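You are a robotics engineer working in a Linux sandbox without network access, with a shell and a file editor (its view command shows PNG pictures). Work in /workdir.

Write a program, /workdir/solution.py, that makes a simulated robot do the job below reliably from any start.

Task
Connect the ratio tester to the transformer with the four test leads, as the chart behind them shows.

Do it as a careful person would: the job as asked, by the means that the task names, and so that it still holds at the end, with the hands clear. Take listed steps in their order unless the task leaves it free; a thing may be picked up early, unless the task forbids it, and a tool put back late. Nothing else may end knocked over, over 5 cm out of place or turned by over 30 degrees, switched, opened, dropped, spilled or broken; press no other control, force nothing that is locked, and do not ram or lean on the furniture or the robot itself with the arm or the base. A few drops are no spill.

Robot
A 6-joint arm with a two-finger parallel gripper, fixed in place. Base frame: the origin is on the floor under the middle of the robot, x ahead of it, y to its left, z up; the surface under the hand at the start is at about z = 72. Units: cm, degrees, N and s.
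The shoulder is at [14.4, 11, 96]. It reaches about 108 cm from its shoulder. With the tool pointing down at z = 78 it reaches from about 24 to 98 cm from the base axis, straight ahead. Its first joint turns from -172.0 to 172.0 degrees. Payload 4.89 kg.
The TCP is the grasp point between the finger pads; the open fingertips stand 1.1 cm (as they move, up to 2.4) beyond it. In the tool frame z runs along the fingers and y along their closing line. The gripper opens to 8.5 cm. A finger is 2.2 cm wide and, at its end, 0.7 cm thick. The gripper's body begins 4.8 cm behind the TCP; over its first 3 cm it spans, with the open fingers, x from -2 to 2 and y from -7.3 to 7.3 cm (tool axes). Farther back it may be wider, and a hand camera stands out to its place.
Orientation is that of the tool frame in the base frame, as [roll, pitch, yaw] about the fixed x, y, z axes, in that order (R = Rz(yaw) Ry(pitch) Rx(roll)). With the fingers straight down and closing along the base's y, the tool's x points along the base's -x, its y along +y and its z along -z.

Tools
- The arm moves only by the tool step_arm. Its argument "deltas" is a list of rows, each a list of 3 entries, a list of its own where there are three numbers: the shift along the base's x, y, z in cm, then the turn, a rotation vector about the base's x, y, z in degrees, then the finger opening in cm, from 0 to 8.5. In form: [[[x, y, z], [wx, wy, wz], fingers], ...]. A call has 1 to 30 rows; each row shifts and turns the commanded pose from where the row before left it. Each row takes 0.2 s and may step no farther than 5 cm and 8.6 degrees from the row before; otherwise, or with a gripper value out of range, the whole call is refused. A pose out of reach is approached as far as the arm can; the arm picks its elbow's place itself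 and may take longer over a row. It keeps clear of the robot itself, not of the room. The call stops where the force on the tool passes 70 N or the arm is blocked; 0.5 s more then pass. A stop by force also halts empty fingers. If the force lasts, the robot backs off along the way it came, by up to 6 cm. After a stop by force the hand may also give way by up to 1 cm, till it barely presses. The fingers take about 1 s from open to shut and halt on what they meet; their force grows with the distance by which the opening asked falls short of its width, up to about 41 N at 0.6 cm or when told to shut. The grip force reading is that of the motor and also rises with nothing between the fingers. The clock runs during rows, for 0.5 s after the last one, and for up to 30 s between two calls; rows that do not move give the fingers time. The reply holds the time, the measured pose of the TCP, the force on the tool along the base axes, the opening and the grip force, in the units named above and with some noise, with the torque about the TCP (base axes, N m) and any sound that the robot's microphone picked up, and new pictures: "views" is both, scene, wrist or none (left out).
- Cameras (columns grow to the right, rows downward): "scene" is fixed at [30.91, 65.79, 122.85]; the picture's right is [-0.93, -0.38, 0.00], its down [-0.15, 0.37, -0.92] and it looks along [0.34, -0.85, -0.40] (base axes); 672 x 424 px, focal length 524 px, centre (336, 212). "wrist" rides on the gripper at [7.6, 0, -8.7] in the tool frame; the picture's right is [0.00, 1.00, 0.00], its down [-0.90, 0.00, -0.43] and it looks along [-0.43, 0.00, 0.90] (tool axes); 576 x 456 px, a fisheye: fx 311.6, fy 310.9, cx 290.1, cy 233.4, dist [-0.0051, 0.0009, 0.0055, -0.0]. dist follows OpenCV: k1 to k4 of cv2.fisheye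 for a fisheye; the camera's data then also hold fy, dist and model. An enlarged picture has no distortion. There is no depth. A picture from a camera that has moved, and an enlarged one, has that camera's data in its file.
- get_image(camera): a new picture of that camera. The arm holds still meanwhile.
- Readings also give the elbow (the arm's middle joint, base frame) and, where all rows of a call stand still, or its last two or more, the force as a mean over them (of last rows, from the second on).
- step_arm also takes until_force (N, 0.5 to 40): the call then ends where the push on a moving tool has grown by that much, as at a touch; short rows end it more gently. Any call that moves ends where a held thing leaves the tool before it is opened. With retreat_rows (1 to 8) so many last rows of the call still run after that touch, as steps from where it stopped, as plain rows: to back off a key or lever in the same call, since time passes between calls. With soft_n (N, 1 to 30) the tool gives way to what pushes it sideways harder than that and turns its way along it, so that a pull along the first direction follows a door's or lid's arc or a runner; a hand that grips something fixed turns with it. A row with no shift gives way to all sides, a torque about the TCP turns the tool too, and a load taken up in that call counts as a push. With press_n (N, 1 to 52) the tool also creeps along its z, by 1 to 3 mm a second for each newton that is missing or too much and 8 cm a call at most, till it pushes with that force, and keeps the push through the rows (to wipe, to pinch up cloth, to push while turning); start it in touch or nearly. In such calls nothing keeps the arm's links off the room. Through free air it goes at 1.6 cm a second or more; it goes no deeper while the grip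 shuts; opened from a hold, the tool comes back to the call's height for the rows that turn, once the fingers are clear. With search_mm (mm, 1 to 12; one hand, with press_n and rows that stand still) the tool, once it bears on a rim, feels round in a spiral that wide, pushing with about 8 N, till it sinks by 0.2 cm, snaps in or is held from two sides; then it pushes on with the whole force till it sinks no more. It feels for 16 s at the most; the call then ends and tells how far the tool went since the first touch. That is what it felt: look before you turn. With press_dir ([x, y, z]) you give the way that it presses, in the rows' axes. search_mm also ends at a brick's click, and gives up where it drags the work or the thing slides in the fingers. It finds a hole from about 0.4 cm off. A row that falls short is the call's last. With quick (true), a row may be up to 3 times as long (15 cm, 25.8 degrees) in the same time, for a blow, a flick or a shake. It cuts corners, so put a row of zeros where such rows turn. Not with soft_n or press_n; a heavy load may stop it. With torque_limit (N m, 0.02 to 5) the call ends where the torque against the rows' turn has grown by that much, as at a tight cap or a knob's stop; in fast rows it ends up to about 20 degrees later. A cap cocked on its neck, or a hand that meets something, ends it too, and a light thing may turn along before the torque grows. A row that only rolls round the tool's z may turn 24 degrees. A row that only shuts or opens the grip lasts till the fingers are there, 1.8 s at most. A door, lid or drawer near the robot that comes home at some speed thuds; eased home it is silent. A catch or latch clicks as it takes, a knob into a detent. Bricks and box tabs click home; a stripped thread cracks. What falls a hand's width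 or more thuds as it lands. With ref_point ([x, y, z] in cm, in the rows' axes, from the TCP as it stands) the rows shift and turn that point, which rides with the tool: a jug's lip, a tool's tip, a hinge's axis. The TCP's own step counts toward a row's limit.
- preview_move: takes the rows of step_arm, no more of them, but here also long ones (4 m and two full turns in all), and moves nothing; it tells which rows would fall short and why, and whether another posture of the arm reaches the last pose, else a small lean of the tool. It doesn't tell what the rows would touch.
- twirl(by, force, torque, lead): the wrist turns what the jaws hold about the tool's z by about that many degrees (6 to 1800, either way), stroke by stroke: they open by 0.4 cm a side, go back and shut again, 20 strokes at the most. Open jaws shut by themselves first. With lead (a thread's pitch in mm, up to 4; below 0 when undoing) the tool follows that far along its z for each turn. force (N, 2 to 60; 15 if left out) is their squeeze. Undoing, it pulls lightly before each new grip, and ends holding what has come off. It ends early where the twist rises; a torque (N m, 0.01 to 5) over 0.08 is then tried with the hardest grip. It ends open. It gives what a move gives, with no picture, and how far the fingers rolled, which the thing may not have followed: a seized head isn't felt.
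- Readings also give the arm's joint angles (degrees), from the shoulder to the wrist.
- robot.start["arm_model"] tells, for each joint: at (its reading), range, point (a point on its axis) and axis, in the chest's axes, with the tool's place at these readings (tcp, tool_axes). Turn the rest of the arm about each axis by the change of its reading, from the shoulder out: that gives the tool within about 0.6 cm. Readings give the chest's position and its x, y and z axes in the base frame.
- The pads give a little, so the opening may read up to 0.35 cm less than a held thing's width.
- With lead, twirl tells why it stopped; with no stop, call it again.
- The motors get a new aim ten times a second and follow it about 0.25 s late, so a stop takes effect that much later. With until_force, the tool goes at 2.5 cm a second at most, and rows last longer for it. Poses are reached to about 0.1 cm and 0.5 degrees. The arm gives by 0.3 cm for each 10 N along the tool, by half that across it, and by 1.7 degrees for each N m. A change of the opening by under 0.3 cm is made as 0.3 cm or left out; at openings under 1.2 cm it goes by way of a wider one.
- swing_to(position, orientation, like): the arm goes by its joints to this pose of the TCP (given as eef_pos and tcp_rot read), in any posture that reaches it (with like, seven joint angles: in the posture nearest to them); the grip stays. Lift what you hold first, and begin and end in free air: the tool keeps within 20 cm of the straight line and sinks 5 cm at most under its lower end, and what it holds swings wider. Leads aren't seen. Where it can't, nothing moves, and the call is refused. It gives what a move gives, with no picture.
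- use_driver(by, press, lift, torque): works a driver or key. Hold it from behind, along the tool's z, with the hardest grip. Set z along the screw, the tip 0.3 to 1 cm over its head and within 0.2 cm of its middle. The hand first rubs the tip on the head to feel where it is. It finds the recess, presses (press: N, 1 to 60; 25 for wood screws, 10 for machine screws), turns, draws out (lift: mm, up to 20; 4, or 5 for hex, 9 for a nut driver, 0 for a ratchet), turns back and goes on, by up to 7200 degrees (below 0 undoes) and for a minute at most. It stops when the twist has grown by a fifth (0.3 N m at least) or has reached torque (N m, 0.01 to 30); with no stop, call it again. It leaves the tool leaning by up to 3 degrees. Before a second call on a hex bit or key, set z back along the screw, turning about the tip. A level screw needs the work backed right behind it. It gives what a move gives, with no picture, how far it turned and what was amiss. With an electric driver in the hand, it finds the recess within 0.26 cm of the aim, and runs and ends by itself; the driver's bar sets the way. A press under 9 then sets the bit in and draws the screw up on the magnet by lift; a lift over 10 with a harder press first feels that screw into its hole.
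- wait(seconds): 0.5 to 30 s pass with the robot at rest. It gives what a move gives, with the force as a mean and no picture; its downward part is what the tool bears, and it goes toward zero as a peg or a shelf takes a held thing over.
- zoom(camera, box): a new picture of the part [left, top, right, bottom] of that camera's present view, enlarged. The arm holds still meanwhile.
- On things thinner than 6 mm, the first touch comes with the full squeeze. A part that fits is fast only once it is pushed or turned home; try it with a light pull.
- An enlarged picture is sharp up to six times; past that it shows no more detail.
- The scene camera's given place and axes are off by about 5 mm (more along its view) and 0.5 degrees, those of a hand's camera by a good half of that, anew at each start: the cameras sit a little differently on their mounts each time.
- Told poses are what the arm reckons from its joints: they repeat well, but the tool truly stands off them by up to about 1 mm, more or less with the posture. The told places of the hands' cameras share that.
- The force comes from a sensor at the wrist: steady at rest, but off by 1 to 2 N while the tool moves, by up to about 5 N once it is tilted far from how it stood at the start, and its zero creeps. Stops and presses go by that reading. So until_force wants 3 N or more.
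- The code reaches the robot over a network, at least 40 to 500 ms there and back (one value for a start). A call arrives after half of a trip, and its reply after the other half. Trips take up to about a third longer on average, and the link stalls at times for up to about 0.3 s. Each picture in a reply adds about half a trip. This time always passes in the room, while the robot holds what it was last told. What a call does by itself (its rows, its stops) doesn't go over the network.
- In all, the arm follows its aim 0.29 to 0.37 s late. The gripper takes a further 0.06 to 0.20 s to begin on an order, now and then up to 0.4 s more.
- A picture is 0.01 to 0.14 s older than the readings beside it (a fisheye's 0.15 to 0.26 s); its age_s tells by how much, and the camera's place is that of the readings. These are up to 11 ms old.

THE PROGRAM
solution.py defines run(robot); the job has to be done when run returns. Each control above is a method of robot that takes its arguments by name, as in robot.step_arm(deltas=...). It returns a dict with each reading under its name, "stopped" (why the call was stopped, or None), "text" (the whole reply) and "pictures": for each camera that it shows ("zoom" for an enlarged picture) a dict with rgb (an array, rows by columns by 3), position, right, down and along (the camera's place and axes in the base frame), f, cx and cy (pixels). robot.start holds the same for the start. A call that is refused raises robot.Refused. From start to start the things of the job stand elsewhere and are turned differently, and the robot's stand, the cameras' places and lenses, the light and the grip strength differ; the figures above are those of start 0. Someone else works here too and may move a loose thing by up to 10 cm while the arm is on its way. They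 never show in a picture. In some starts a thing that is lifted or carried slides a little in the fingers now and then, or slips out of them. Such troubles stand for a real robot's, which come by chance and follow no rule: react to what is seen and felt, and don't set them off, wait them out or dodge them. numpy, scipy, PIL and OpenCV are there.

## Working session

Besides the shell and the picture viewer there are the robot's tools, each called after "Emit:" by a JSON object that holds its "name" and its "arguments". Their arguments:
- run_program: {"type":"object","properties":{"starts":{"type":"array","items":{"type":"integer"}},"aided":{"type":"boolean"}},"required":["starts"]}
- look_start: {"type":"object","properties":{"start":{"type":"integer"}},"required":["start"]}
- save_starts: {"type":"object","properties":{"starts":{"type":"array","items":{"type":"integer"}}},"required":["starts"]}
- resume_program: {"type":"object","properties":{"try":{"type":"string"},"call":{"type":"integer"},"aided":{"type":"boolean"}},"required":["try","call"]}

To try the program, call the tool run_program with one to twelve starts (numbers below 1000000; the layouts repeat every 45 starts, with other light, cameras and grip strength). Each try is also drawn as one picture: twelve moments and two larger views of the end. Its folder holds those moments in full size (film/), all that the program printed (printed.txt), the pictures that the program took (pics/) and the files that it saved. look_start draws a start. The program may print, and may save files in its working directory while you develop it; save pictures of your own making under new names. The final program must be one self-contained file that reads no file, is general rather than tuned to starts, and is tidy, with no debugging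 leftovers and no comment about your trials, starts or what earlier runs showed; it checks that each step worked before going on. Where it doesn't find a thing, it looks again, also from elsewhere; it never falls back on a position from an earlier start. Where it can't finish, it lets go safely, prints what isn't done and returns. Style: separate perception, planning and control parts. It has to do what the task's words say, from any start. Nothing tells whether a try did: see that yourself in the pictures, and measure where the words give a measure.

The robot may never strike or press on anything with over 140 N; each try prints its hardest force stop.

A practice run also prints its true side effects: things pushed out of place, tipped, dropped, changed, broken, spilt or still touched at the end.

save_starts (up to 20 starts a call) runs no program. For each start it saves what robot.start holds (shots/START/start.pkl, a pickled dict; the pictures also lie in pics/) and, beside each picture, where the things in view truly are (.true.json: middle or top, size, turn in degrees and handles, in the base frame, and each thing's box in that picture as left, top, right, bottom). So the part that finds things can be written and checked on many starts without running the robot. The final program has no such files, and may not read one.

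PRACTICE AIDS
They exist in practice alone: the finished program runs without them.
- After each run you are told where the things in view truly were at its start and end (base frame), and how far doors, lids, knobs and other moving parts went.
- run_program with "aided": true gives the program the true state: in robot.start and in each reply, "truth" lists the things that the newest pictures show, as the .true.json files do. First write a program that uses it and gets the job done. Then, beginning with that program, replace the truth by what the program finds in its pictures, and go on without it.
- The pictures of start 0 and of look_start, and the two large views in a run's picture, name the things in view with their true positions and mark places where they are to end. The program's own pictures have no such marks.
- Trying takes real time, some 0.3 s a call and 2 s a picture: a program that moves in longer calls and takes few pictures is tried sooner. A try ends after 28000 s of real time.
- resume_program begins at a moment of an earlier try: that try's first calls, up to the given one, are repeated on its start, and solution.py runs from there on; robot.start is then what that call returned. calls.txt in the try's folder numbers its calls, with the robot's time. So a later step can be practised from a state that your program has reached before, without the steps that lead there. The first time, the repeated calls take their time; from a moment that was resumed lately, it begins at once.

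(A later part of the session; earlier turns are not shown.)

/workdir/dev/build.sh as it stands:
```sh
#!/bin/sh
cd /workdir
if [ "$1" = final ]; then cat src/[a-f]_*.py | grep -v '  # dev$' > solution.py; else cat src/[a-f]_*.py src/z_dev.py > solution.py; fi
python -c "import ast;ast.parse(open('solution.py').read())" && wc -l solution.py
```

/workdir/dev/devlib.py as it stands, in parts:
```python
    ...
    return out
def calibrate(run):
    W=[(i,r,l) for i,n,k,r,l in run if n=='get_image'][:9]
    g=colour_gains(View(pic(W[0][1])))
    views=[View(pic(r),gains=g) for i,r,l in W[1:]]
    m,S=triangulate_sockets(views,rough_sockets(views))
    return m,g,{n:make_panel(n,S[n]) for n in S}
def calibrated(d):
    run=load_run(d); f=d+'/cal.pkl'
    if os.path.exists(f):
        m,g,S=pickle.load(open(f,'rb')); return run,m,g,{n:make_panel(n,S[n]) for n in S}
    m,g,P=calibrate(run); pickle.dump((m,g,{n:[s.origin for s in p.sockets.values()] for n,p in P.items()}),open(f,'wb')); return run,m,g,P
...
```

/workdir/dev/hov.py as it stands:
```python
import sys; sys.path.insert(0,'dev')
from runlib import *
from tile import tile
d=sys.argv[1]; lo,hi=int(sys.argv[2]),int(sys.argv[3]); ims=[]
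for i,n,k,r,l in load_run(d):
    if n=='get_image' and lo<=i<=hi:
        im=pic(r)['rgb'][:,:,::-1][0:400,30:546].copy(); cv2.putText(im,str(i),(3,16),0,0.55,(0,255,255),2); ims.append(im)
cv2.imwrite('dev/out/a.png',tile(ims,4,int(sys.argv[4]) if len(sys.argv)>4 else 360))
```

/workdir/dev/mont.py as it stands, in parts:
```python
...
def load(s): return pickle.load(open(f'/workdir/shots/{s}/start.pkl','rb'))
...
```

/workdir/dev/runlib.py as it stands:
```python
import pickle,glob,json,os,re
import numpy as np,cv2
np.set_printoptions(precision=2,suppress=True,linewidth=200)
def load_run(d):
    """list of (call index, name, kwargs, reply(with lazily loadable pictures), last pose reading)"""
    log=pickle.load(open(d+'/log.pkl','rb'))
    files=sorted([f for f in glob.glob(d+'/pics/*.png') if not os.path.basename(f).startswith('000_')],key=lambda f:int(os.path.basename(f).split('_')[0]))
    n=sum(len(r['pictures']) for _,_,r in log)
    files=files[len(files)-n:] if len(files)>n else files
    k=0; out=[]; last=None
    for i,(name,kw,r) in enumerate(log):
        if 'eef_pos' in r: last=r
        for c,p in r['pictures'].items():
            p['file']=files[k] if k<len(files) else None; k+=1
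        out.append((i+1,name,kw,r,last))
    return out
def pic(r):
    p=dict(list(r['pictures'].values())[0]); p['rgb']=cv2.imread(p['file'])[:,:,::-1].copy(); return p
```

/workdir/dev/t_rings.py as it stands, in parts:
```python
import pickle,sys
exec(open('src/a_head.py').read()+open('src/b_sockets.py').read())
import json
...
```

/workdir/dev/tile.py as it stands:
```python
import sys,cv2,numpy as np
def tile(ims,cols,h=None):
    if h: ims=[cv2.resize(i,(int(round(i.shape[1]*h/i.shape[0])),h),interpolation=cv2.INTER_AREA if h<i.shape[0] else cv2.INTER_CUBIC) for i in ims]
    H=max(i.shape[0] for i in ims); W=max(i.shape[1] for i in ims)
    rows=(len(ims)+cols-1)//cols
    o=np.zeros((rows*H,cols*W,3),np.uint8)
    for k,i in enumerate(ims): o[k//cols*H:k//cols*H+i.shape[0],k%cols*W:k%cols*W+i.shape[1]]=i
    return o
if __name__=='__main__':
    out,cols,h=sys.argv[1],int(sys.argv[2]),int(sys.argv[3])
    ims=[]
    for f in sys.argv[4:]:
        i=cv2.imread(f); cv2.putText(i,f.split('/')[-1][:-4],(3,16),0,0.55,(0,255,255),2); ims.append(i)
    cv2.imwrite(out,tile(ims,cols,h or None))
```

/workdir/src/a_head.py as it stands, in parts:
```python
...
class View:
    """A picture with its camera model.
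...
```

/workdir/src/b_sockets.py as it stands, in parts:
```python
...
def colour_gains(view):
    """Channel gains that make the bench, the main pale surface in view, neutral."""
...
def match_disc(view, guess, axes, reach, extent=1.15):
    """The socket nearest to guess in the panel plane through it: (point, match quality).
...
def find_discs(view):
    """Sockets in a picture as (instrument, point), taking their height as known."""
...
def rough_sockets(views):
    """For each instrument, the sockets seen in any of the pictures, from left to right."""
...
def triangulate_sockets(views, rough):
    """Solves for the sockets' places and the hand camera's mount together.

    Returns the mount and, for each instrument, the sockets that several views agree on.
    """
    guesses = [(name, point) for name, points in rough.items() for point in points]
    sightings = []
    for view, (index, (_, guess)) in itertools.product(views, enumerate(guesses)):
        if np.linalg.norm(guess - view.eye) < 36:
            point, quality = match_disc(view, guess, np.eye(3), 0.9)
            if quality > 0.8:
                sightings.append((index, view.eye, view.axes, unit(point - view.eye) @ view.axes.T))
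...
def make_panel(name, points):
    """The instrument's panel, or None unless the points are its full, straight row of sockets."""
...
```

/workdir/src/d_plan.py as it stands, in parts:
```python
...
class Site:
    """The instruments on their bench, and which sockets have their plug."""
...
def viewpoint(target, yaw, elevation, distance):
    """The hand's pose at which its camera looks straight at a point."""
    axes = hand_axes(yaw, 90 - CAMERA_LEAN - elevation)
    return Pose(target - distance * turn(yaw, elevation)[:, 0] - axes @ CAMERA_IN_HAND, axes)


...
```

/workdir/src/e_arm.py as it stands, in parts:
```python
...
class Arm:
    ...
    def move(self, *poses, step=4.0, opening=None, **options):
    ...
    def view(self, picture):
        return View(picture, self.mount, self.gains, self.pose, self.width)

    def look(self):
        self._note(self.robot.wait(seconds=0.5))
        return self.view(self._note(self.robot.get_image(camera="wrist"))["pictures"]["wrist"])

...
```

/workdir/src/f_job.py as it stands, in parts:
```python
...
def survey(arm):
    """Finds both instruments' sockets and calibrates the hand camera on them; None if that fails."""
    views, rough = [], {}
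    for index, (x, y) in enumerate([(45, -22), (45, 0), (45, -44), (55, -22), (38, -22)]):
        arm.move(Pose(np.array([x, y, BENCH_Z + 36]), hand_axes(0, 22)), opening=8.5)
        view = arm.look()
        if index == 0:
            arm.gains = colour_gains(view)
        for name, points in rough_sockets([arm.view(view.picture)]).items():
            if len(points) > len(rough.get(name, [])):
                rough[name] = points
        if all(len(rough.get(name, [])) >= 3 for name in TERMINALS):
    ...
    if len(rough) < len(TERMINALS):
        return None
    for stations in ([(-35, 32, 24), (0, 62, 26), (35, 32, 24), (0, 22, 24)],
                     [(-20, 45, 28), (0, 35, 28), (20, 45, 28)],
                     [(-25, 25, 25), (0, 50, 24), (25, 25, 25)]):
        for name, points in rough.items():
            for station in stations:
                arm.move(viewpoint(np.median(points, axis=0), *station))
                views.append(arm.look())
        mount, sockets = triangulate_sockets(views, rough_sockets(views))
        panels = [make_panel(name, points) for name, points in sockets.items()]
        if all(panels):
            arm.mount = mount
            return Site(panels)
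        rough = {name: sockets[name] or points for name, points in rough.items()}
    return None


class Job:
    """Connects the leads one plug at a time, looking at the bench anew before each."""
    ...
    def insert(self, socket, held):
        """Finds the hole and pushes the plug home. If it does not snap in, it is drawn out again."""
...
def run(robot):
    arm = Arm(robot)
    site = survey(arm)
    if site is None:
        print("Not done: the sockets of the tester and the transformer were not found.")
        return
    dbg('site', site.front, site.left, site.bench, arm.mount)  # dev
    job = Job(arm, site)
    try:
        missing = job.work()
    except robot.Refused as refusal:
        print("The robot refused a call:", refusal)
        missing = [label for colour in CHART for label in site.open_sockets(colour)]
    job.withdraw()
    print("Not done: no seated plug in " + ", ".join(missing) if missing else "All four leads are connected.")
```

```bash
cd /workdir && python - <<'E'
import sys; sys.path.insert(0,'dev')
from devlib import *
ims=[]
for s in (4,25):
    d=f'runs/016_start{s}'
    run,m,g,P=calibrated(d); site=Site(list(P.values()))
    j=json.load(open(d+'/pics/000_scene.json')); 
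    im=cv2.imread(d+'/pics/000_scene.png'); ims.append(im)
    W=[(i,r,l) for i,n,k,r,l in run if n=='get_image']
    ims.append(pic(W[0][1])['rgb'][::-1,::-1,::-1].copy())
    print(site.front,site.left,j)
cv2.imwrite('dev/out/a.png',tile(ims,2))
E
```

```text
Traceback (most recent call last):
  File "<stdin>", line 6, in <module>
  File "/workdir/dev/devlib.py", line 26, in calibrated
    m,g,P=calibrate(run); pickle.dump((m,g,{n:[s.origin for s in p.sockets.values()] for n,p in P.items()}),open(f,'wb')); return run,m,g,P
                                                                 ^^^^^^^^^
AttributeError: 'NoneType' object has no attribute 'sockets'
```

View /workdir/dev/out/a.png

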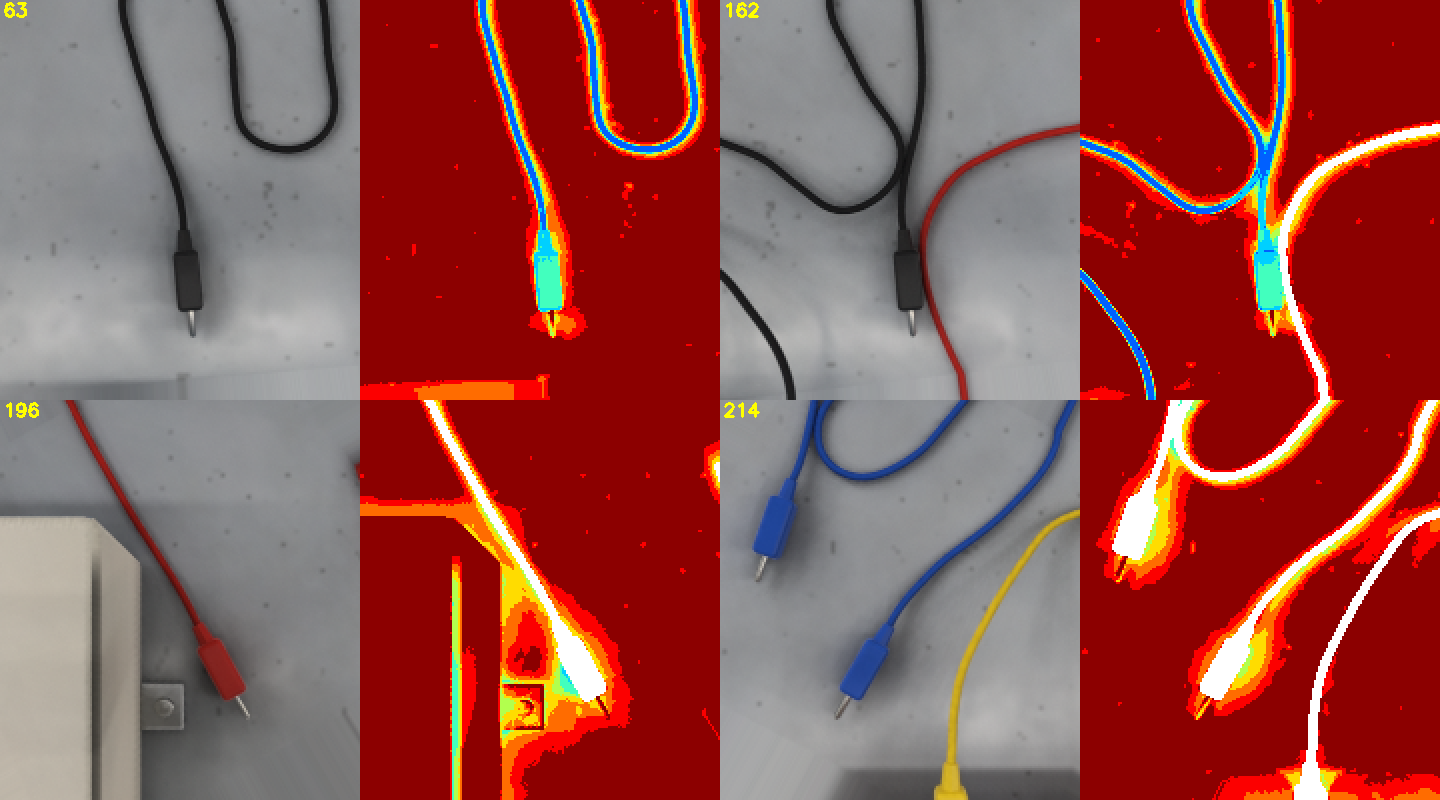

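```bash
cd /workdir && rm -f runs/016_start*/cal.pkl; for s in 4 25 34; do ls runs/016_start$s/pics/*.png | wc -l; python - <<E
import pickle
log=pickle.load(open('runs/016_start$s/log.pkl','rb')); print(sum(len(r['pictures']) for _,_,r in log))
E
done; ls runs/016_start4/pics/*.png | head -20 | tr '\n' ' '; head -12 runs/016_start4/calls.txt | cut -c1-150
```

```text
65
63
56
54
63
61
runs/016_start4/pics/000_scene.png runs/016_start4/pics/000_wrist.png runs/016_start4/pics/003_wrist.png runs/016_start4/pics/007_wrist.png runs/016_start4/pics/010_wrist.png runs/016_start4/pics/014_wrist.png runs/016_start4/pics/017_wrist.png runs/016_start4/pics/021_wrist.png runs/016_start4/pics/024_wrist.png runs/016_start4/pics/028_wrist.png runs/016_start4/pics/031_wrist.png runs/016_start4/pics/035_wrist.png runs/016_start4/pics/038_wrist.png runs/016_start4/pics/042_wrist.png runs/016_start4/pics/045_wrist.png runs/016_start4/pics/049_wrist.png runs/016_start4/pics/052_wrist.png runs/016_start4/pics/056_wrist.png runs/016_start4/pics/060_wrist.png runs/016_start4/pics/063_zoom.png 1 2.0 s step_arm
2 3.1 s wait
3 3.1 s get_image
4 6.0 s step_arm
5 7.1 s wait
6 7.2 s get_image
7 9.2 s step_arm
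8 10.3 s wait
9 10.4 s get_image
10 12.6 s step_arm
11 13.6 s wait
12 13.7 s get_image
```

```bash
cd /workdir && for d in runs/015_* runs/016_*; do echo $d $(head -1 $d/notes.txt); done; python - <<'E'
s=open('dev/devlib.py').read()
s=s.replace('''def calibrate(run):
    W=[(i,r,l) for i,n,k,r,l in run if n=='get_image'][:9]''','''def calibrate(run,upto=27):
    W=[(i,r,l) for i,n,k,r,l in run if n=='get_image' and i<=upto]''').replace("m,g,P=calibrate(run);","m,g,P=calibrate(run,int(re.match(r'\\[(\\d+)',open(d+'/notes.txt').read()).group(1)));")
open('dev/devlib.py','w').write(s)
E
python dev/hov.py runs/016_start4 0 46 300
```

```text
runs/015_start16 [27] site 58.46 -3.92 72.0 [-0.01 0.1 0.05 0.01 -0. 0. ]
runs/015_start18 [27] site 68.42 6.11 71.91 [ 0.17 -0.12 0.09 -0. 0. 0. ]
runs/015_start23 [27] site 68.46 1.07 71.9 [-0.05 -0.06 0.19 0. 0. 0. ]
runs/015_start29 [27] site 73.53 5.99 72.06 [-0.27 -0.19 -0.23 -0. 0. 0. ]
runs/015_start33 [27] site 73.47 -4.01 71.98 [0.12 0.04 0.26 0. 0. 0. ]
runs/015_start43 [27] site 68.48 -8.93 72.0 [ 0.02 -0.07 0.52 0. -0. 0. ]
runs/016_start10 [27] site 73.48 -8.95 72.02 [ 0.17 0.44 0.66 -0. 0. -0. ]
runs/016_start25 [27] site 58.3 0.89 71.94 [-0.13 0.36 0.64 0. -0.01 -0. ]
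runs/016_start34 [27] site 73.41 -4.01 71.86 [-0.16 -0.02 -0.2 0. -0. -0.01]
runs/016_start4 [45] site 63.51 11.07 72.01 [ 0.03 0.29 -0.82 0. -0. -0. ]
runs/016_start40 [27] site 63.47 1.02 72.0 [ 0.28 0.19 -0.11 0. 0. 0.01]
runs/016_start42 [27] site 73.52 11.06 72.05 [ 0.19 0.08 -0.41 0. 0. 0. ]
runs/016_start57 [27] site 73.41 -8.8 71.94 [-0.07 0.2 0.54 -0.01 0. 0. ]
runs/016_start6 [27] site 73.46 6.04 72.01 [ 0.08 -0.16 0.45 -0. 0. -0. ]
runs/016_start76 [27] site 58.52 -8.9 72.06 [ 0.12 0.08 -0.07 0. 0. 0. ]
runs/016_start9 [27] site 73.41 -4.02 71.94 [ 0.06 0.21 0.52 0. 0. -0. ]
```

View /workdir/dev/out/a.png

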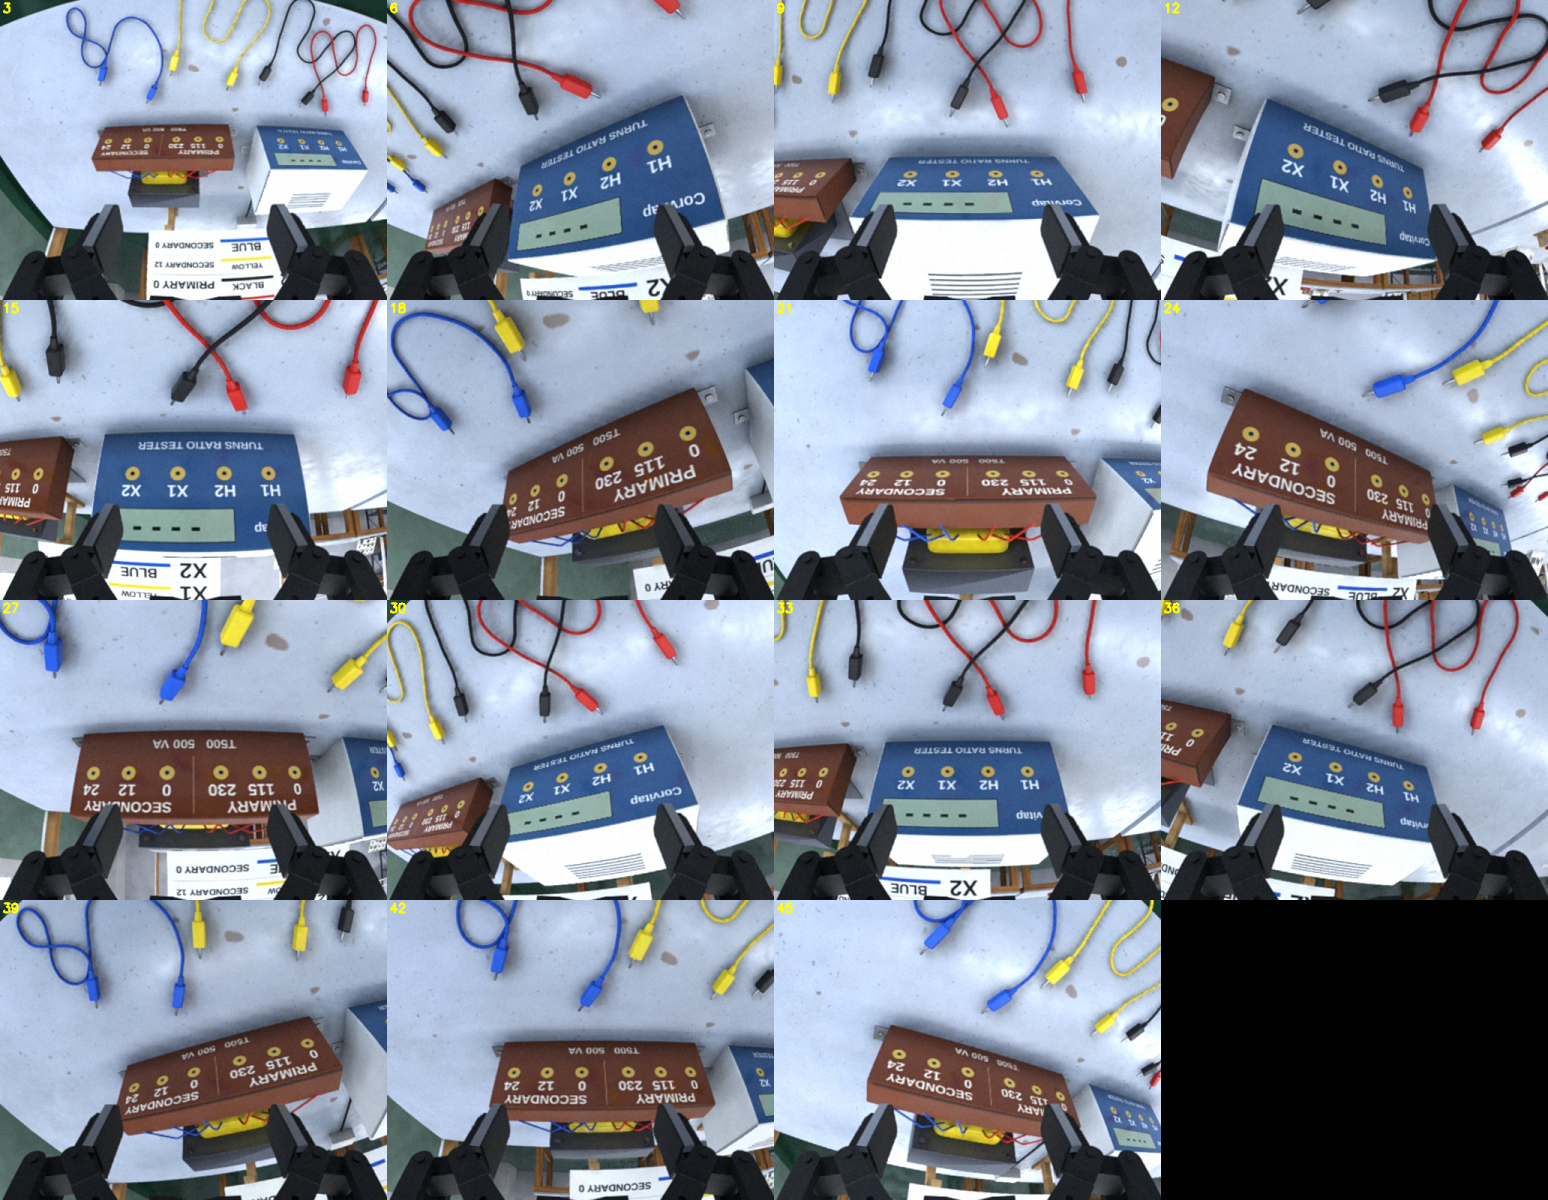

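```bash
cd /workdir && cat > dev/t9.py <<'E'
from devlib import *
d=sys.argv[1]; run=load_run(d)
W=[(i,r,l) for i,n,k,r,l in run if n=='get_image'][:9]
g=colour_gains(View(pic(W[0][1]))); print(g)
views=[View(pic(r),gains=g) for i,r,l in W[1:]]
for v in views: print([(n[:2],np.round(p[:2],1).tolist()) for n,p in find_discs(v)])
R=rough_sockets(views); print({n:np.array(p) for n,p in R.items()})
m,S=triangulate_sockets(views,R); print(m,{n:np.array(p) for n,p in S.items()})
for n,ps in R.items():
    for p in ps: print(n,p,np.array([match_disc(v,p,np.eye(3),0.9)[1] if np.linalg.norm(p-v.eye)<36 else -1 for v in views]))
E
python dev/t9.py runs/016_start4
```

```text
[1.1  1.02 0.91]
[('te', [63.0, 10.9]), ('te', [62.9, 6.2]), ('te', [62.9, 1.4]), ('te', [62.9, -3.3]), ('tr', [62.9, -15.6]), ('tr', [62.9, -19.7]), ('tr', [62.9, -23.8]), ('tr', [62.9, -29.3]), ('tr', [62.9, -33.3])]
[('te', [63.1, 10.7]), ('te', [63.2, -3.8]), ('te', [63.1, 1.0]), ('te', [63.1, 5.9]), ('tr', [63.2, -24.7]), ('tr', [63.2, -20.5]), ('tr', [63.2, -16.4])]
[('tr', [63.1, -16.4]), ('te', [63.1, -4.0]), ('te', [63.1, 0.7]), ('te', [63.1, 5.5]), ('te', [63.1, 10.2])]
[('tr', [62.7, -15.9]), ('te', [62.7, 10.4]), ('te', [62.7, -3.6]), ('te', [62.7, 1.1]), ('te', [62.7, 5.8]), ('tr', [62.8, -24.0]), ('tr', [62.8, -20.0])]
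[('tr', [63.0, -17.3]), ('tr', [63.0, -21.4]), ('tr', [63.0, -25.5]), ('tr', [63.0, -31.0]), ('tr', [63.0, -35.1]), ('tr', [63.0, -39.2])]
[('tr', [63.2, -25.7]), ('tr', [63.1, -21.6]), ('tr', [63.1, -17.4]), ('te', [63.1, -4.9]), ('te', [63.1, -0.1]), ('tr', [63.2, -35.5]), ('tr', [63.2, -31.3]), ('tr', [63.2, -39.7])]
[('tr', [63.1, -39.8]), ('tr', [63.1, -35.7]), ('tr', [63.1, -31.6]), ('tr', [63.1, -26.1]), ('tr', [63.0, -22.1]), ('tr', [63.0, -18.0]), ('te', [63.0, -5.7]), ('te', [63.0, -1.1]), ('tr', [80.4, -19.3])]
[('tr', [62.7, -17.8]), ('tr', [62.8, -39.4]), ('tr', [62.7, -35.3]), ('tr', [62.7, -21.8]), ('te', [62.7, -5.6]), ('tr', [62.7, -31.3]), ('te', [62.7, -0.9]), ('tr', [62.7, -25.8])]
{'tester': array([[62.96, 10.56, 77.5 ],
       [62.96,  5.82, 77.5 ],
       [63.  ,  0.83, 77.5 ],
       [62.82, -1.01, 77.5 ],
       [63.  , -3.93, 77.5 ],
       [62.84, -5.67, 77.5 ]]), 'transformer': array([[ 63.01, -16.49,  77.5 ],
       [ 80.42, -19.26,  77.5 ],
       [ 62.93, -20.1 ,  77.5 ],
       [ 62.96, -24.51,  77.5 ],
       [ 63.06, -26.14,  77.5 ],
       [ 62.95, -30.72,  77.5 ],
       [ 62.97, -34.17,  77.5 ],
       [ 63.08, -35.71,  77.5 ],
       [ 63.  , -39.5 ,  77.5 ]])}
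[ 0.11  0.27 -0.77  0.    0.   -0.  ] {'tester': array([[63.52, 11.08, 77.49],
       [63.53,  6.07, 77.48],
       [63.53,  1.06, 77.48],
       [63.52, -3.94, 77.48]]), 'transformer': array([[ 63.51, -16.94,  77.51],
       [ 63.51, -25.55,  77.5 ],
       [ 63.5 , -31.34,  77.52],
       [ 63.5 , -35.65,  77.51],
       [ 63.5 , -39.96,  77.51]])}
tester [62.96 10.56 77.5 ] [ 0.96  0.94  0.95  0.96  0.   -1.   -1.   -1.  ]
tester [62.96  5.82 77.5 ] [ 0.96  0.95  0.95  0.96  0.   -1.   -1.   -1.  ]
tester [63.    0.83 77.5 ] [ 0.96  0.95  0.95  0.96  0.   -1.   -1.   -1.  ]
tester [62.82 -1.01 77.5 ] [ 0.2   0.29  0.    0.    0.   -1.   -1.   -1.  ]
tester [63.   -3.93 77.5 ] [ 0.97  0.94  0.96  0.96  0.    0.   -1.    0.  ]
tester [62.84 -5.67 77.5 ] [ 0.    0.    0.2   0.    0.    0.9  -1.    0.97]
transformer [ 63.01 -16.49  77.5 ] [-1.    0.93  0.    0.97  0.95  0.    0.    0.  ]
transformer [ 80.42 -19.26  77.5 ] [-1 -1 -1 -1 -1 -1 -1 -1]
transformer [ 62.93 -20.1   77.5 ] [-1.    0.91  0.    0.97  0.    0.19  0.13  0.  ]
transformer [ 62.96 -24.51  77.5 ] [-1.  -1.   0.  -1.   0.   0.4  0.   0. ]
transformer [ 63.06 -26.14  77.5 ] [-1.   -1.    0.   -1.    0.96  0.96  0.96  0.96]
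transformer [ 62.95 -30.72  77.5 ] [-1.   -1.    0.   -1.    0.96  0.95  0.    0.96]
transformer [ 62.97 -34.17  77.5 ] [-1. -1.  0. -1.  0.  0.  0.  0.]
transformer [ 63.08 -35.71  77.5 ] [-1.   -1.    0.   -1.    0.96  0.95  0.96  0.96]
transformer [ 63.  -39.5  77.5] [-1.   -1.   -1.   -1.    0.96  0.95  0.95  0.96]
```

```bash
cd /workdir && python - <<'E'
def sub(f,a,b):
    s=open(f).read(); assert s.count(a)==1,(f,a,s.count(a)); open(f,'w').write(s.replace(a,b))
f='src/f_job.py'
sub(f,'''    views, rough = [], {}
''','''    pictures, rough = [], {}
''')
sub(f,'''                views.append(arm.look())
        mount, sockets = triangulate_sockets(views, rough_sockets(views))
        panels = [make_panel(name, points) for name, points in sockets.items()]
        if all(panels):
            arm.mount = mount
            return Site(panels)
''','''                pictures.append(arm.look().picture)
        arm.mount = np.zeros(6)
        for _ in range(2):
            views = [arm.view(picture) for picture in pictures]
            correction, sockets = triangulate_sockets(views, rough_sockets(views))
            arm.mount = arm.mount + correction
        panels = [make_panel(name, points) for name, points in sockets.items()]
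        if all(panels):
            return Site(panels)
''')
sub(f,'''    job = Job(arm, site)
''','''    arm.move(viewpoint(np.array([site.front + 30, (site.left + site.right) / 2, site.bench + 34]), 0, 8, 45)); arm.look()  # dev
    job = Job(arm, site)
''')
sub('src/b_sockets.py','''    Returns the mount and, for each instrument, the sockets that several views agree on.''','''    Returns the mount's correction and, for each instrument, the sockets that several views agree on.''')
sub('dev/devlib.py','''    views=[View(pic(r),gains=g) for i,r,l in W[1:]]
    m,S=triangulate_sockets(views,rough_sockets(views))
''','''    m=np.zeros(6)
    for _ in range(2):
        views=[View(pic(r),m,g) for i,r,l in W[1:]]
        c,S=triangulate_sockets(views,rough_sockets(views)); m=m+c
''')
E
dev/build.sh; python - <<'E'
import sys,time; sys.path.insert(0,'dev')
from devlib import *
for d in sorted(glob.glob('runs/016_*')):
    t=time.time(); m,g,P=calibrate(load_run(d),27); s=Site(list(P.values())); print(d,np.r_[m[:3],np.degrees(m[3:])],np.array([s.front,s.left,s.right,s.bench]),[round(p.frame.yaw,2) for p in P.values()],round(time.time()-t,1))
E
```

```text
1283 solution.py
runs/016_start10 [ 0.17  0.44  0.66 -0.1   0.16 -0.03] [ 73.48  -8.95 -59.96  72.02] [-0.04, 0.01] 2.6
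runs/016_start25 [-0.14  0.34  0.65  0.22 -0.38 -0.14] [ 58.3    0.89 -50.01  71.93] [-0.15, -0.14] 2.2
runs/016_start34 [-0.16 -0.02 -0.2   0.05 -0.27 -0.39] [ 73.41  -4.01 -55.02  71.86] [-0.0, 0.11] 2.6
runs/016_start4 [ 0.09  0.27 -0.77  0.13 -0.03 -0.06] [ 63.5   11.06 -39.97  72.  ] [0.03, -0.03] 2.9
runs/016_start40 [ 0.28  0.2  -0.11  0.25  0.24  0.48] [ 63.47   1.02 -49.98  72.  ] [-0.01, 0.0] 2.5
runs/016_start42 [ 0.17  0.08 -0.41  0.18  0.22  0.25] [ 73.53  11.06 -39.95  72.05] [0.0, 0.02] 2.9
runs/016_start57 [-0.06  0.22  0.54 -0.53  0.12  0.26] [ 73.42  -8.8  -59.76  71.95] [0.12, 0.12] 2.2
runs/016_start6 [ 0.07 -0.19  0.46 -0.12  0.13 -0.05] [ 73.45   6.03 -44.94  72.  ] [-0.01, -0.05] 2.6
runs/016_start76 [ 0.11  0.09 -0.07  0.05  0.12  0.11] [ 58.52  -8.91 -59.91  72.07] [0.06, 0.03] 2.7
runs/016_start9 [ 0.05  0.22  0.52  0.05  0.13 -0.1 ] [ 73.41  -4.02 -54.98  71.94] [-0.01, -0.01] 2.4
```

Emit:
{"name": "run_program", "arguments": {"starts": [45,2,3,5,7,8,11,13,14,17,19,20]}}

```text
start 45: the program ran to its end; ended at 535 s after 340 calls; force stops 0; side effects: none; picture: runs/017_start45/film.png
truly, at the start (base frame, cm): red test lead middle [58.7, 15.7, 72.2]; red plug middle [70.6, 18.3, 72.6], turned -105.0 degrees; red plug middle [67.8, 7.5, 72.6], turned -105.0 degrees; black test lead middle [51.5, -7.0, 72.2]; black plug middle [62.8, -2.4, 72.6], turned -94.0 degrees; black plug middle [61.9, -13.6, 72.6], turned -94.0 degrees; yellow test lead middle [51.0, -22.5, 72.2]; yellow plug middle [62.3, -17.6, 72.6], turned -94.0 degrees; yellow plug middle [61.4, -28.8, 72.6], turned -94.0 degrees; blue test lead middle [47.4, -42.5, 72.2]; blue plug middle [58.9, -38.4, 72.6], turned -98.0 degrees; blue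 plug middle [57.4, -49.5, 72.6], turned -98.0 degrees
truly, at the end (base frame, cm): red test lead middle [62.4, -14.2, 74.9]; red plug middle [72.2, -30.6, 77.5], turned -90.0 degrees; red plug middle [72.2, 6.0, 77.5], turned -90.0 degrees; black test lead middle [62.2, -10.5, 73.7]; black plug middle [72.2, 1.0, 77.5], turned -90.0 degrees; black plug middle [72.2, -22.0, 77.5], turned -90.0 degrees; yellow test lead middle [63.5, -22.8, 74.1]; yellow plug middle [72.2, -4.0, 77.5], turned -90.0 degrees; yellow plug middle [72.2, -40.7, 77.5], turned -90.0 degrees; blue test lead middle [61.2, -20.9, 74.8]; blue plug middle [72.2, -36.4, 77.5], turned -90.0 degrees; blue plug middle [72.2, -9.0, 77.5], turned -90.0 degrees
All four leads are connected.
events: STEP 9, -> park 1

start 2: the program ran to its end; ended at 558 s after 293 calls; force stops 0; side effects: none; picture: runs/017_start2/film.png
truly, at the start (base frame, cm): red test lead middle [54.6, 7.4, 72.2]; red plug middle [63.3, 16.0, 72.6], turned -72.0 degrees; red plug middle [66.7, 5.3, 72.6], turned -72.0 degrees; black test lead middle [54.8, -10.4, 72.2]; black plug middle [63.9, -4.0, 72.6], turned -72.0 degrees; black plug middle [67.3, -14.7, 72.6], turned -72.0 degrees; yellow test lead middle [49.4, -30.1, 72.3]; yellow plug middle [56.8, -20.0, 72.6], turned -61.0 degrees; yellow plug middle [61.3, -30.8, 72.6], turned -64.0 degrees; blue test lead middle [49.9, -38.7, 72.3]; blue plug middle [61.8, -35.8, 72.7], turned -107.0 degrees; blue plug middle [59.1, -46.9, 72.6], turned -104.0 degrees
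truly, at the end (base frame, cm): red test lead middle [62.2, -14.8, 75.3]; red plug middle [72.2, -30.6, 77.5], turned -90.0 degrees; red plug middle [72.2, 6.0, 77.5], turned -90.0 degrees; black test lead middle [62.8, -8.6, 73.8]; black plug middle [72.2, 1.0, 77.5], turned -90.0 degrees; black plug middle [72.2, -22.0, 77.5], turned -90.0 degrees; yellow test lead middle [63.0, -23.5, 74.7]; yellow plug middle [72.2, -4.0, 77.5], turned -90.0 degrees; yellow plug middle [72.2, -40.7, 77.5], turned -91.0 degrees; blue test lead middle [60.9, -22.7, 74.9]; blue plug middle [72.2, -36.4, 77.5], turned -90.0 degrees; blue plug middle [72.2, -9.0, 77.5], turned -90.0 degrees
All four leads are connected.
events: STEP 8

start 3: the program ran to its end; ended at 670 s after 342 calls; force stops 0; side effects: none; picture: runs/017_start3/film.png
truly, at the start (base frame, cm): red test lead middle [45.5, -0.4, 72.2]; red plug middle [53.5, 8.9, 72.6], turned -68.0 degrees; red plug middle [57.7, -1.5, 72.6], turned -68.0 degrees; black test lead middle [45.1, -17.5, 72.2]; black plug middle [55.4, -10.9, 72.6], turned -85.0 degrees; black plug middle [56.4, -22.1, 72.6], turned -85.0 degrees; yellow test lead middle [43.8, -34.7, 72.2]; yellow plug middle [55.5, -31.4, 72.6], turned -102.0 degrees; yellow plug middle [53.2, -42.4, 72.6], turned -102.0 degrees; blue test lead middle [46.0, -64.1, 72.2]; blue plug middle [53.8, -54.7, 72.6], turned -67.0 degrees; blue plug middle [58.1, -65.1, 72.6], turned -67.0 degrees
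truly, at the end (base frame, cm): red test lead middle [52.1, -24.3, 75.0]; red plug middle [62.2, -40.6, 77.5], turned -90.0 degrees; red plug middle [62.2, -4.0, 77.5], turned -90.0 degrees; black test lead middle [52.1, -20.6, 73.7]; black plug middle [62.2, -9.0, 77.5], turned -90.0 degrees; black plug middle [62.2, -32.0, 77.5], turned -90.0 degrees; yellow test lead middle [53.4, -32.9, 73.8]; yellow plug middle [62.2, -14.0, 77.5], turned -90.0 degrees; yellow plug middle [62.2, -50.7, 77.5], turned -90.0 degrees; blue test lead middle [51.8, -31.1, 74.8]; blue plug middle [62.2, -46.4, 77.5], turned -90.0 degrees; blue plug middle [62.2, -19.0, 77.5], turned -90.0 degrees
All four leads are connected.
events: STEP 10, -> park 1,   PULL 1

start 5: the program ran to its end; ended at 478 s after 305 calls; force stops 0; side effects: none; picture: runs/017_start5/film.png
truly, at the start (base frame, cm): red test lead middle [57.8, 15.0, 72.2]; red plug middle [69.3, 19.4, 72.6], turned -96.0 degrees; red plug middle [68.1, 8.2, 72.6], turned -96.0 degrees; black test lead middle [57.8, -8.4, 72.2]; black plug middle [68.4, -2.2, 72.6], turned -87.0 degrees; black plug middle [69.0, -13.4, 72.6], turned -87.0 degrees; yellow test lead middle [52.0, -23.8, 72.2]; yellow plug middle [62.7, -17.9, 72.6], turned -89.0 degrees; yellow plug middle [63.0, -29.1, 72.6], turned -89.0 degrees; blue test lead middle [48.6, -41.8, 72.2]; blue plug middle [59.7, -36.6, 72.6], turned -92.0 degrees; blue plug middle [59.3, -47.8, 72.6], turned -92.0 degrees
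truly, at the end (base frame, cm): red test lead middle [62.9, -14.2, 75.6]; red plug middle [72.2, -30.6, 77.5], turned -90.0 degrees; red plug middle [72.2, 6.0, 77.5], turned -90.0 degrees; black test lead middle [63.4, -9.0, 73.8]; black plug middle [72.2, 1.0, 77.5], turned -90.0 degrees; black plug middle [72.2, -22.0, 77.5], turned -90.0 degrees; yellow test lead middle [63.3, -23.7, 74.3]; yellow plug middle [72.2, -4.0, 77.5], turned -89.0 degrees; yellow plug middle [72.2, -40.7, 77.5], turned -90.0 degrees; blue test lead middle [61.6, -20.3, 74.7]; blue plug middle [72.2, -36.4, 77.5], turned -90.0 degrees; blue plug middle [72.2, -9.0, 77.5], turned -90.0 degrees
All four leads are connected.
events: STEP 8

start 7: the program ran to its end; ended at 542 s after 342 calls; force stops 0; side effects: none; picture: runs/017_start7/film.png
truly, at the start (base frame, cm): red test lead middle [52.8, 11.5, 72.2]; red plug middle [64.8, 13.6, 72.6], turned -107.0 degrees; red plug middle [61.5, 2.9, 72.6], turned -107.0 degrees; black test lead middle [47.3, -10.7, 72.2]; black plug middle [59.5, -10.0, 72.6], turned -114.0 degrees; black plug middle [55.0, -20.2, 72.6], turned -114.0 degrees; yellow test lead middle [49.6, -33.2, 72.3]; yellow plug middle [60.2, -26.9, 72.6], turned -86.0 degrees; yellow plug middle [61.0, -38.2, 72.7], turned -86.0 degrees; blue test lead middle [50.8, -43.7, 72.3]; blue plug middle [63.1, -44.5, 72.6], turned -121.0 degrees; blue plug middle [57.1, -53.9, 72.6], turned -122.0 degrees
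truly, at the end (base frame, cm): red test lead middle [57.3, -19.3, 74.9]; red plug middle [67.2, -35.6, 77.5], turned -90.0 degrees; red plug middle [67.2, 1.0, 77.5], turned -90.0 degrees; black test lead middle [57.0, -15.7, 73.7]; black plug middle [67.2, -4.0, 77.5], turned -90.0 degrees; black plug middle [67.2, -27.0, 77.5], turned -90.0 degrees; yellow test lead middle [57.9, -28.0, 74.8]; yellow plug middle [67.2, -9.0, 77.5], turned -90.0 degrees; yellow plug middle [67.2, -45.7, 77.5], turned -90.0 degrees; blue test lead middle [57.6, -23.9, 73.8]; blue plug middle [67.2, -41.4, 77.5], turned -90.0 degrees; blue plug middle [67.2, -14.0, 77.5], turned -90.0 degrees
All four leads are connected.
events: STEP 9, -> park 1, SEARCH 1

start 8: the program ran to its end; ended at 430 s after 294 calls; force stops 0; side effects: none; picture: runs/017_start8/film.png
truly, at the start (base frame, cm): red test lead middle [48.9, 5.4, 72.2]; red plug middle [60.5, 9.5, 72.6], turned -98.0 degrees; red plug middle [59.0, -1.6, 72.6], turned -98.0 degrees; black test lead middle [50.5, -15.1, 72.2]; black plug middle [59.8, -7.2, 72.6], turned -77.0 degrees; black plug middle [62.3, -18.1, 72.6], turned -77.0 degrees; yellow test lead middle [51.5, -31.8, 72.2]; yellow plug middle [61.4, -24.6, 72.6], turned -81.0 degrees; yellow plug middle [63.1, -35.7, 72.6], turned -81.0 degrees; blue test lead middle [49.4, -51.7, 72.2]; blue plug middle [58.2, -43.3, 72.6], turned -74.0 degrees; blue plug middle [61.4, -54.1, 72.6], turned -74.0 degrees
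truly, at the end (base frame, cm): red test lead middle [57.9, -19.3, 75.6]; red plug middle [67.2, -35.6, 77.5], turned -90.0 degrees; red plug middle [67.1, 1.0, 77.5], turned -90.0 degrees; black test lead middle [58.3, -14.1, 73.7]; black plug middle [67.2, -4.0, 77.5], turned -90.0 degrees; black plug middle [67.2, -27.0, 77.5], turned -90.0 degrees; yellow test lead middle [58.2, -28.8, 74.3]; yellow plug middle [67.2, -9.0, 77.5], turned -89.0 degrees; yellow plug middle [67.2, -45.7, 77.5], turned -90.0 degrees; blue test lead middle [56.8, -25.4, 74.7]; blue plug middle [67.2, -41.4, 77.5], turned -90.0 degrees; blue plug middle [67.2, -14.0, 77.5], turned -90.0 degrees
All four leads are connected.
events: STEP 8

start 11: the program ran to its end; ended at 541 s after 310 calls; force stops 0; side effects: none; picture: runs/017_start11/film.png
truly, at the start (base frame, cm): red test lead middle [55.2, -3.4, 72.2]; red plug middle [66.7, 0.9, 72.6], turned -96.0 degrees; red plug middle [65.5, -10.2, 72.6], turned -99.0 degrees; black test lead middle [53.3, -19.0, 72.2]; black plug middle [65.3, -16.5, 72.6], turned -107.0 degrees; black plug middle [62.2, -27.2, 72.6], turned -106.0 degrees; yellow test lead middle [51.6, -36.5, 72.2]; yellow plug middle [63.7, -34.7, 72.6], turned -109.0 degrees; yellow plug middle [60.0, -45.3, 72.6], turned -109.0 degrees; blue test lead middle [52.7, -60.8, 72.2]; blue plug middle [64.3, -56.8, 72.6], turned -99.0 degrees; blue plug middle [62.6, -67.9, 72.6], turned -99.0 degrees
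truly, at the end (base frame, cm): red test lead middle [62.3, -29.4, 74.9]; red plug middle [72.2, -45.6, 77.5], turned -90.0 degrees; red plug middle [72.2, -9.0, 77.5], turned -90.0 degrees; black test lead middle [62.1, -25.7, 73.7]; black plug middle [72.2, -14.0, 77.5], turned -90.0 degrees; black plug middle [72.2, -37.0, 77.5], turned -90.0 degrees; yellow test lead middle [63.7, -37.9, 74.1]; yellow plug middle [72.2, -19.0, 77.5], turned -90.0 degrees; yellow plug middle [72.2, -55.7, 77.5], turned -91.0 degrees; blue test lead middle [61.5, -36.5, 74.8]; blue plug middle [72.2, -51.4, 77.5], turned -90.0 degrees; blue plug middle [72.2, -24.0, 77.5], turned -90.0 degrees
All four leads are connected.
events: STEP 9, -> park 1

start 13: the program ran to its end; ended at 563 s after 350 calls; force stops 0; side effects: none; picture: runs/017_start13/film.png
truly, at the start (base frame, cm): red test lead middle [54.9, 30.1, 72.2]; red plug middle [66.9, 32.4, 72.6], turned -106.0 degrees; red plug middle [63.7, 21.6, 72.6], turned -106.0 degrees; black test lead middle [48.1, 2.9, 72.2]; black plug middle [60.3, 3.4, 72.6], turned -115.0 degrees; black plug middle [55.5, -6.8, 72.6], turned -115.0 degrees; yellow test lead middle [51.6, -17.6, 72.2]; yellow plug middle [63.5, -14.8, 72.6], turned -104.0 degrees; yellow plug middle [60.7, -25.7, 72.6], turned -104.0 degrees; blue test lead middle [52.0, -47.0, 72.2]; blue plug middle [60.8, -38.6, 72.6], turned -73.0 degrees; blue plug middle [64.0, -49.3, 72.6], turned -73.0 degrees
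truly, at the end (base frame, cm): red test lead middle [57.5, -9.1, 74.8]; red plug middle [67.2, -25.6, 77.5], turned -90.0 degrees; red plug middle [67.2, 11.0, 77.5], turned -90.0 degrees; black test lead middle [57.2, -5.6, 73.7]; black plug middle [67.2, 6.0, 77.5], turned -90.0 degrees; black plug middle [67.2, -17.0, 77.5], turned -90.0 degrees; yellow test lead middle [58.5, -17.8, 74.0]; yellow plug middle [67.2, 1.0, 77.5], turned -90.0 degrees; yellow plug middle [67.2, -35.7, 77.5], turned -90.0 degrees; blue test lead middle [56.9, -16.0, 74.7]; blue plug middle [67.2, -31.4, 77.5], turned -90.0 degrees; blue plug middle [67.2, -4.0, 77.5], turned -90.0 degrees
All four leads are connected.
events: STEP 9, -> park 1

start 14: the program ran to its end; ended at 589 s after 363 calls; force stops 0; side effects: none; picture: runs/017_start14/film.png
truly, at the start (base frame, cm): red test lead middle [57.2, 25.1, 72.2]; red plug middle [69.0, 28.2, 72.6], turned -102.0 degrees; red plug middle [66.6, 17.3, 72.6], turned -102.0 degrees; black test lead middle [56.3, 0.8, 72.2]; black plug middle [68.3, 3.0, 72.6], turned -107.0 degrees; black plug middle [65.0, -7.7, 72.6], turned -107.0 degrees; yellow test lead middle [55.6, -22.8, 72.2]; yellow plug middle [67.0, -18.2, 72.6], turned -96.0 degrees; yellow plug middle [65.9, -29.4, 72.6], turned -96.0 degrees; blue test lead middle [58.6, -43.8, 72.2]; blue plug middle [69.1, -37.4, 72.6], turned -86.0 degrees; blue plug middle [69.9, -48.6, 72.6], turned -86.0 degrees
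truly, at the end (base frame, cm): red test lead middle [62.3, -9.2, 74.8]; red plug middle [72.2, -25.6, 77.5], turned -90.0 degrees; red plug middle [72.2, 11.0, 77.5], turned -90.0 degrees; black test lead middle [62.0, -5.8, 73.7]; black plug middle [72.2, 6.0, 77.5], turned -90.0 degrees; black plug middle [72.2, -17.0, 77.5], turned -90.0 degrees; yellow test lead middle [63.3, -17.5, 74.9]; yellow plug middle [72.2, 1.0, 77.5], turned -90.0 degrees; yellow plug middle [72.2, -35.7, 77.5], turned -90.0 degrees; blue test lead middle [61.7, -16.9, 76.7]; blue plug middle [72.2, -31.4, 77.5], turned -90.0 degrees; blue plug middle [72.2, -4.0, 77.5], turned -90.0 degrees
All four leads are connected.
events: STEP 10, -> park 2

start 17: the program ran to its end; ended at 503 s after 298 calls; force stops 0; side effects: none; picture: runs/017_start17/film.png
truly, at the start (base frame, cm): red test lead middle [43.9, 14.3, 72.2]; red plug middle [54.9, 19.6, 72.6], turned -91.0 degrees; red plug middle [54.7, 8.4, 72.6], turned -91.0 degrees; black test lead middle [47.8, -5.6, 72.2]; black plug middle [58.1, 1.0, 72.6], turned -84.0 degrees; black plug middle [59.2, -10.1, 72.6], turned -84.0 degrees; yellow test lead middle [40.3, -20.4, 72.3]; yellow plug middle [50.8, -15.4, 72.6], turned -88.0 degrees; yellow plug middle [51.2, -26.7, 72.7], turned -94.0 degrees; blue test lead middle [42.0, -32.6, 72.2]; blue plug middle [54.3, -31.7, 72.6], turned -114.0 degrees; blue plug middle [49.8, -41.9, 72.6], turned -114.0 degrees
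truly, at the end (base frame, cm): red test lead middle [53.7, -4.6, 75.3]; red plug middle [62.2, -25.6, 77.5], turned -90.0 degrees; red plug middle [62.2, 11.0, 77.5], turned -90.0 degrees; black test lead middle [53.2, -4.0, 73.6]; black plug middle [62.2, 6.0, 77.5], turned -90.0 degrees; black plug middle [62.2, -17.0, 77.5], turned -90.0 degrees; yellow test lead middle [54.0, -17.5, 74.6]; yellow plug middle [62.2, 1.0, 77.5], turned -90.0 degrees; yellow plug middle [61.9, -35.6, 77.5], turned -91.0 degrees; blue test lead middle [56.0, -24.1, 76.3]; blue plug middle [62.2, -31.5, 77.5], turned -89.0 degrees; blue plug middle [62.2, -4.0, 77.5], turned -90.0 degrees
All four leads are connected.
events: STEP 8

start 19: the program ran to its end; ended at 528 s after 328 calls; force stops 0; side effects: none; picture: runs/017_start19/film.png
truly, at the start (base frame, cm): red test lead middle [48.7, -7.3, 72.2]; red plug middle [60.5, -4.0, 72.6], turned -102.0 degrees; red plug middle [58.2, -15.0, 72.6], turned -102.0 degrees; black test lead middle [48.5, -24.2, 72.2]; black plug middle [60.5, -21.4, 72.6], turned -104.0 degrees; black plug middle [57.7, -32.3, 72.6], turned -104.0 degrees; yellow test lead middle [51.3, -43.3, 72.2]; yellow plug middle [61.9, -37.3, 72.6], turned -88.0 degrees; yellow plug middle [62.3, -48.5, 72.6], turned -88.0 degrees; blue test lead middle [46.1, -60.2, 72.2]; blue plug middle [55.2, -52.0, 72.6], turned -75.0 degrees; blue plug middle [58.1, -62.8, 72.6], turned -75.0 degrees
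truly, at the end (base frame, cm): red test lead middle [57.3, -29.0, 75.0]; red plug middle [67.2, -45.6, 77.5], turned -90.0 degrees; red plug middle [67.2, -9.0, 77.5], turned -90.0 degrees; black test lead middle [57.1, -25.5, 73.7]; black plug middle [67.2, -14.0, 77.5], turned -90.0 degrees; black plug middle [67.1, -37.0, 77.5], turned -90.0 degrees; yellow test lead middle [58.2, -37.8, 74.8]; yellow plug middle [67.2, -19.0, 77.5], turned -89.0 degrees; yellow plug middle [67.2, -55.7, 77.5], turned -90.0 degrees; blue test lead middle [56.0, -35.4, 74.9]; blue plug middle [67.2, -51.4, 77.5], turned -90.0 degrees; blue plug middle [67.2, -24.0, 77.5], turned -90.0 degrees
All four leads are connected.
events: STEP 10, -> park 2

start 20: the program ran to its end; ended at 657 s after 374 calls; force stops 0; side effects: none; picture: runs/017_start20/film.png
truly, at the start (base frame, cm): red test lead middle [62.4, 15.5, 72.2]; red plug middle [74.6, 16.6, 72.6], turned -112.0 degrees; red plug middle [70.4, 6.2, 72.6], turned -112.0 degrees; black test lead middle [57.7, -22.3, 72.3]; black plug middle [67.4, -14.8, 72.6], turned -80.0 degrees; black plug middle [69.4, -25.8, 72.6], turned -80.0 degrees; yellow test lead middle [51.3, -34.7, 72.2]; yellow plug middle [62.5, -29.6, 72.7], turned -94.0 degrees; yellow plug middle [61.8, -40.9, 72.6], turned -93.0 degrees; blue test lead middle [52.7, -54.8, 72.2]; blue plug middle [64.8, -53.1, 72.6], turned -109.0 degrees; blue plug middle [61.1, -63.6, 72.6], turned -109.0 degrees
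truly, at the end (base frame, cm): red test lead middle [62.5, -24.2, 74.7]; red plug middle [72.2, -40.6, 77.5], turned -90.0 degrees; red plug middle [72.1, -4.0, 77.5], turned -90.0 degrees; black test lead middle [61.1, -19.6, 73.8]; black plug middle [72.2, -9.0, 77.5], turned -90.0 degrees; black plug middle [72.2, -32.0, 77.5], turned -90.0 degrees; yellow test lead middle [63.5, -32.3, 74.1]; yellow plug middle [72.2, -14.0, 77.5], turned -90.0 degrees; yellow plug middle [72.2, -50.7, 77.5], turned -91.0 degrees; blue test lead middle [61.2, -30.7, 74.9]; blue plug middle [72.2, -46.4, 77.5], turned -90.0 degrees; blue plug middle [72.2, -19.0, 77.5], turned -90.0 degrees
All four leads are connected.
events: STEP 10,   PULL 1, UNFIT 1, SEARCH 1
```

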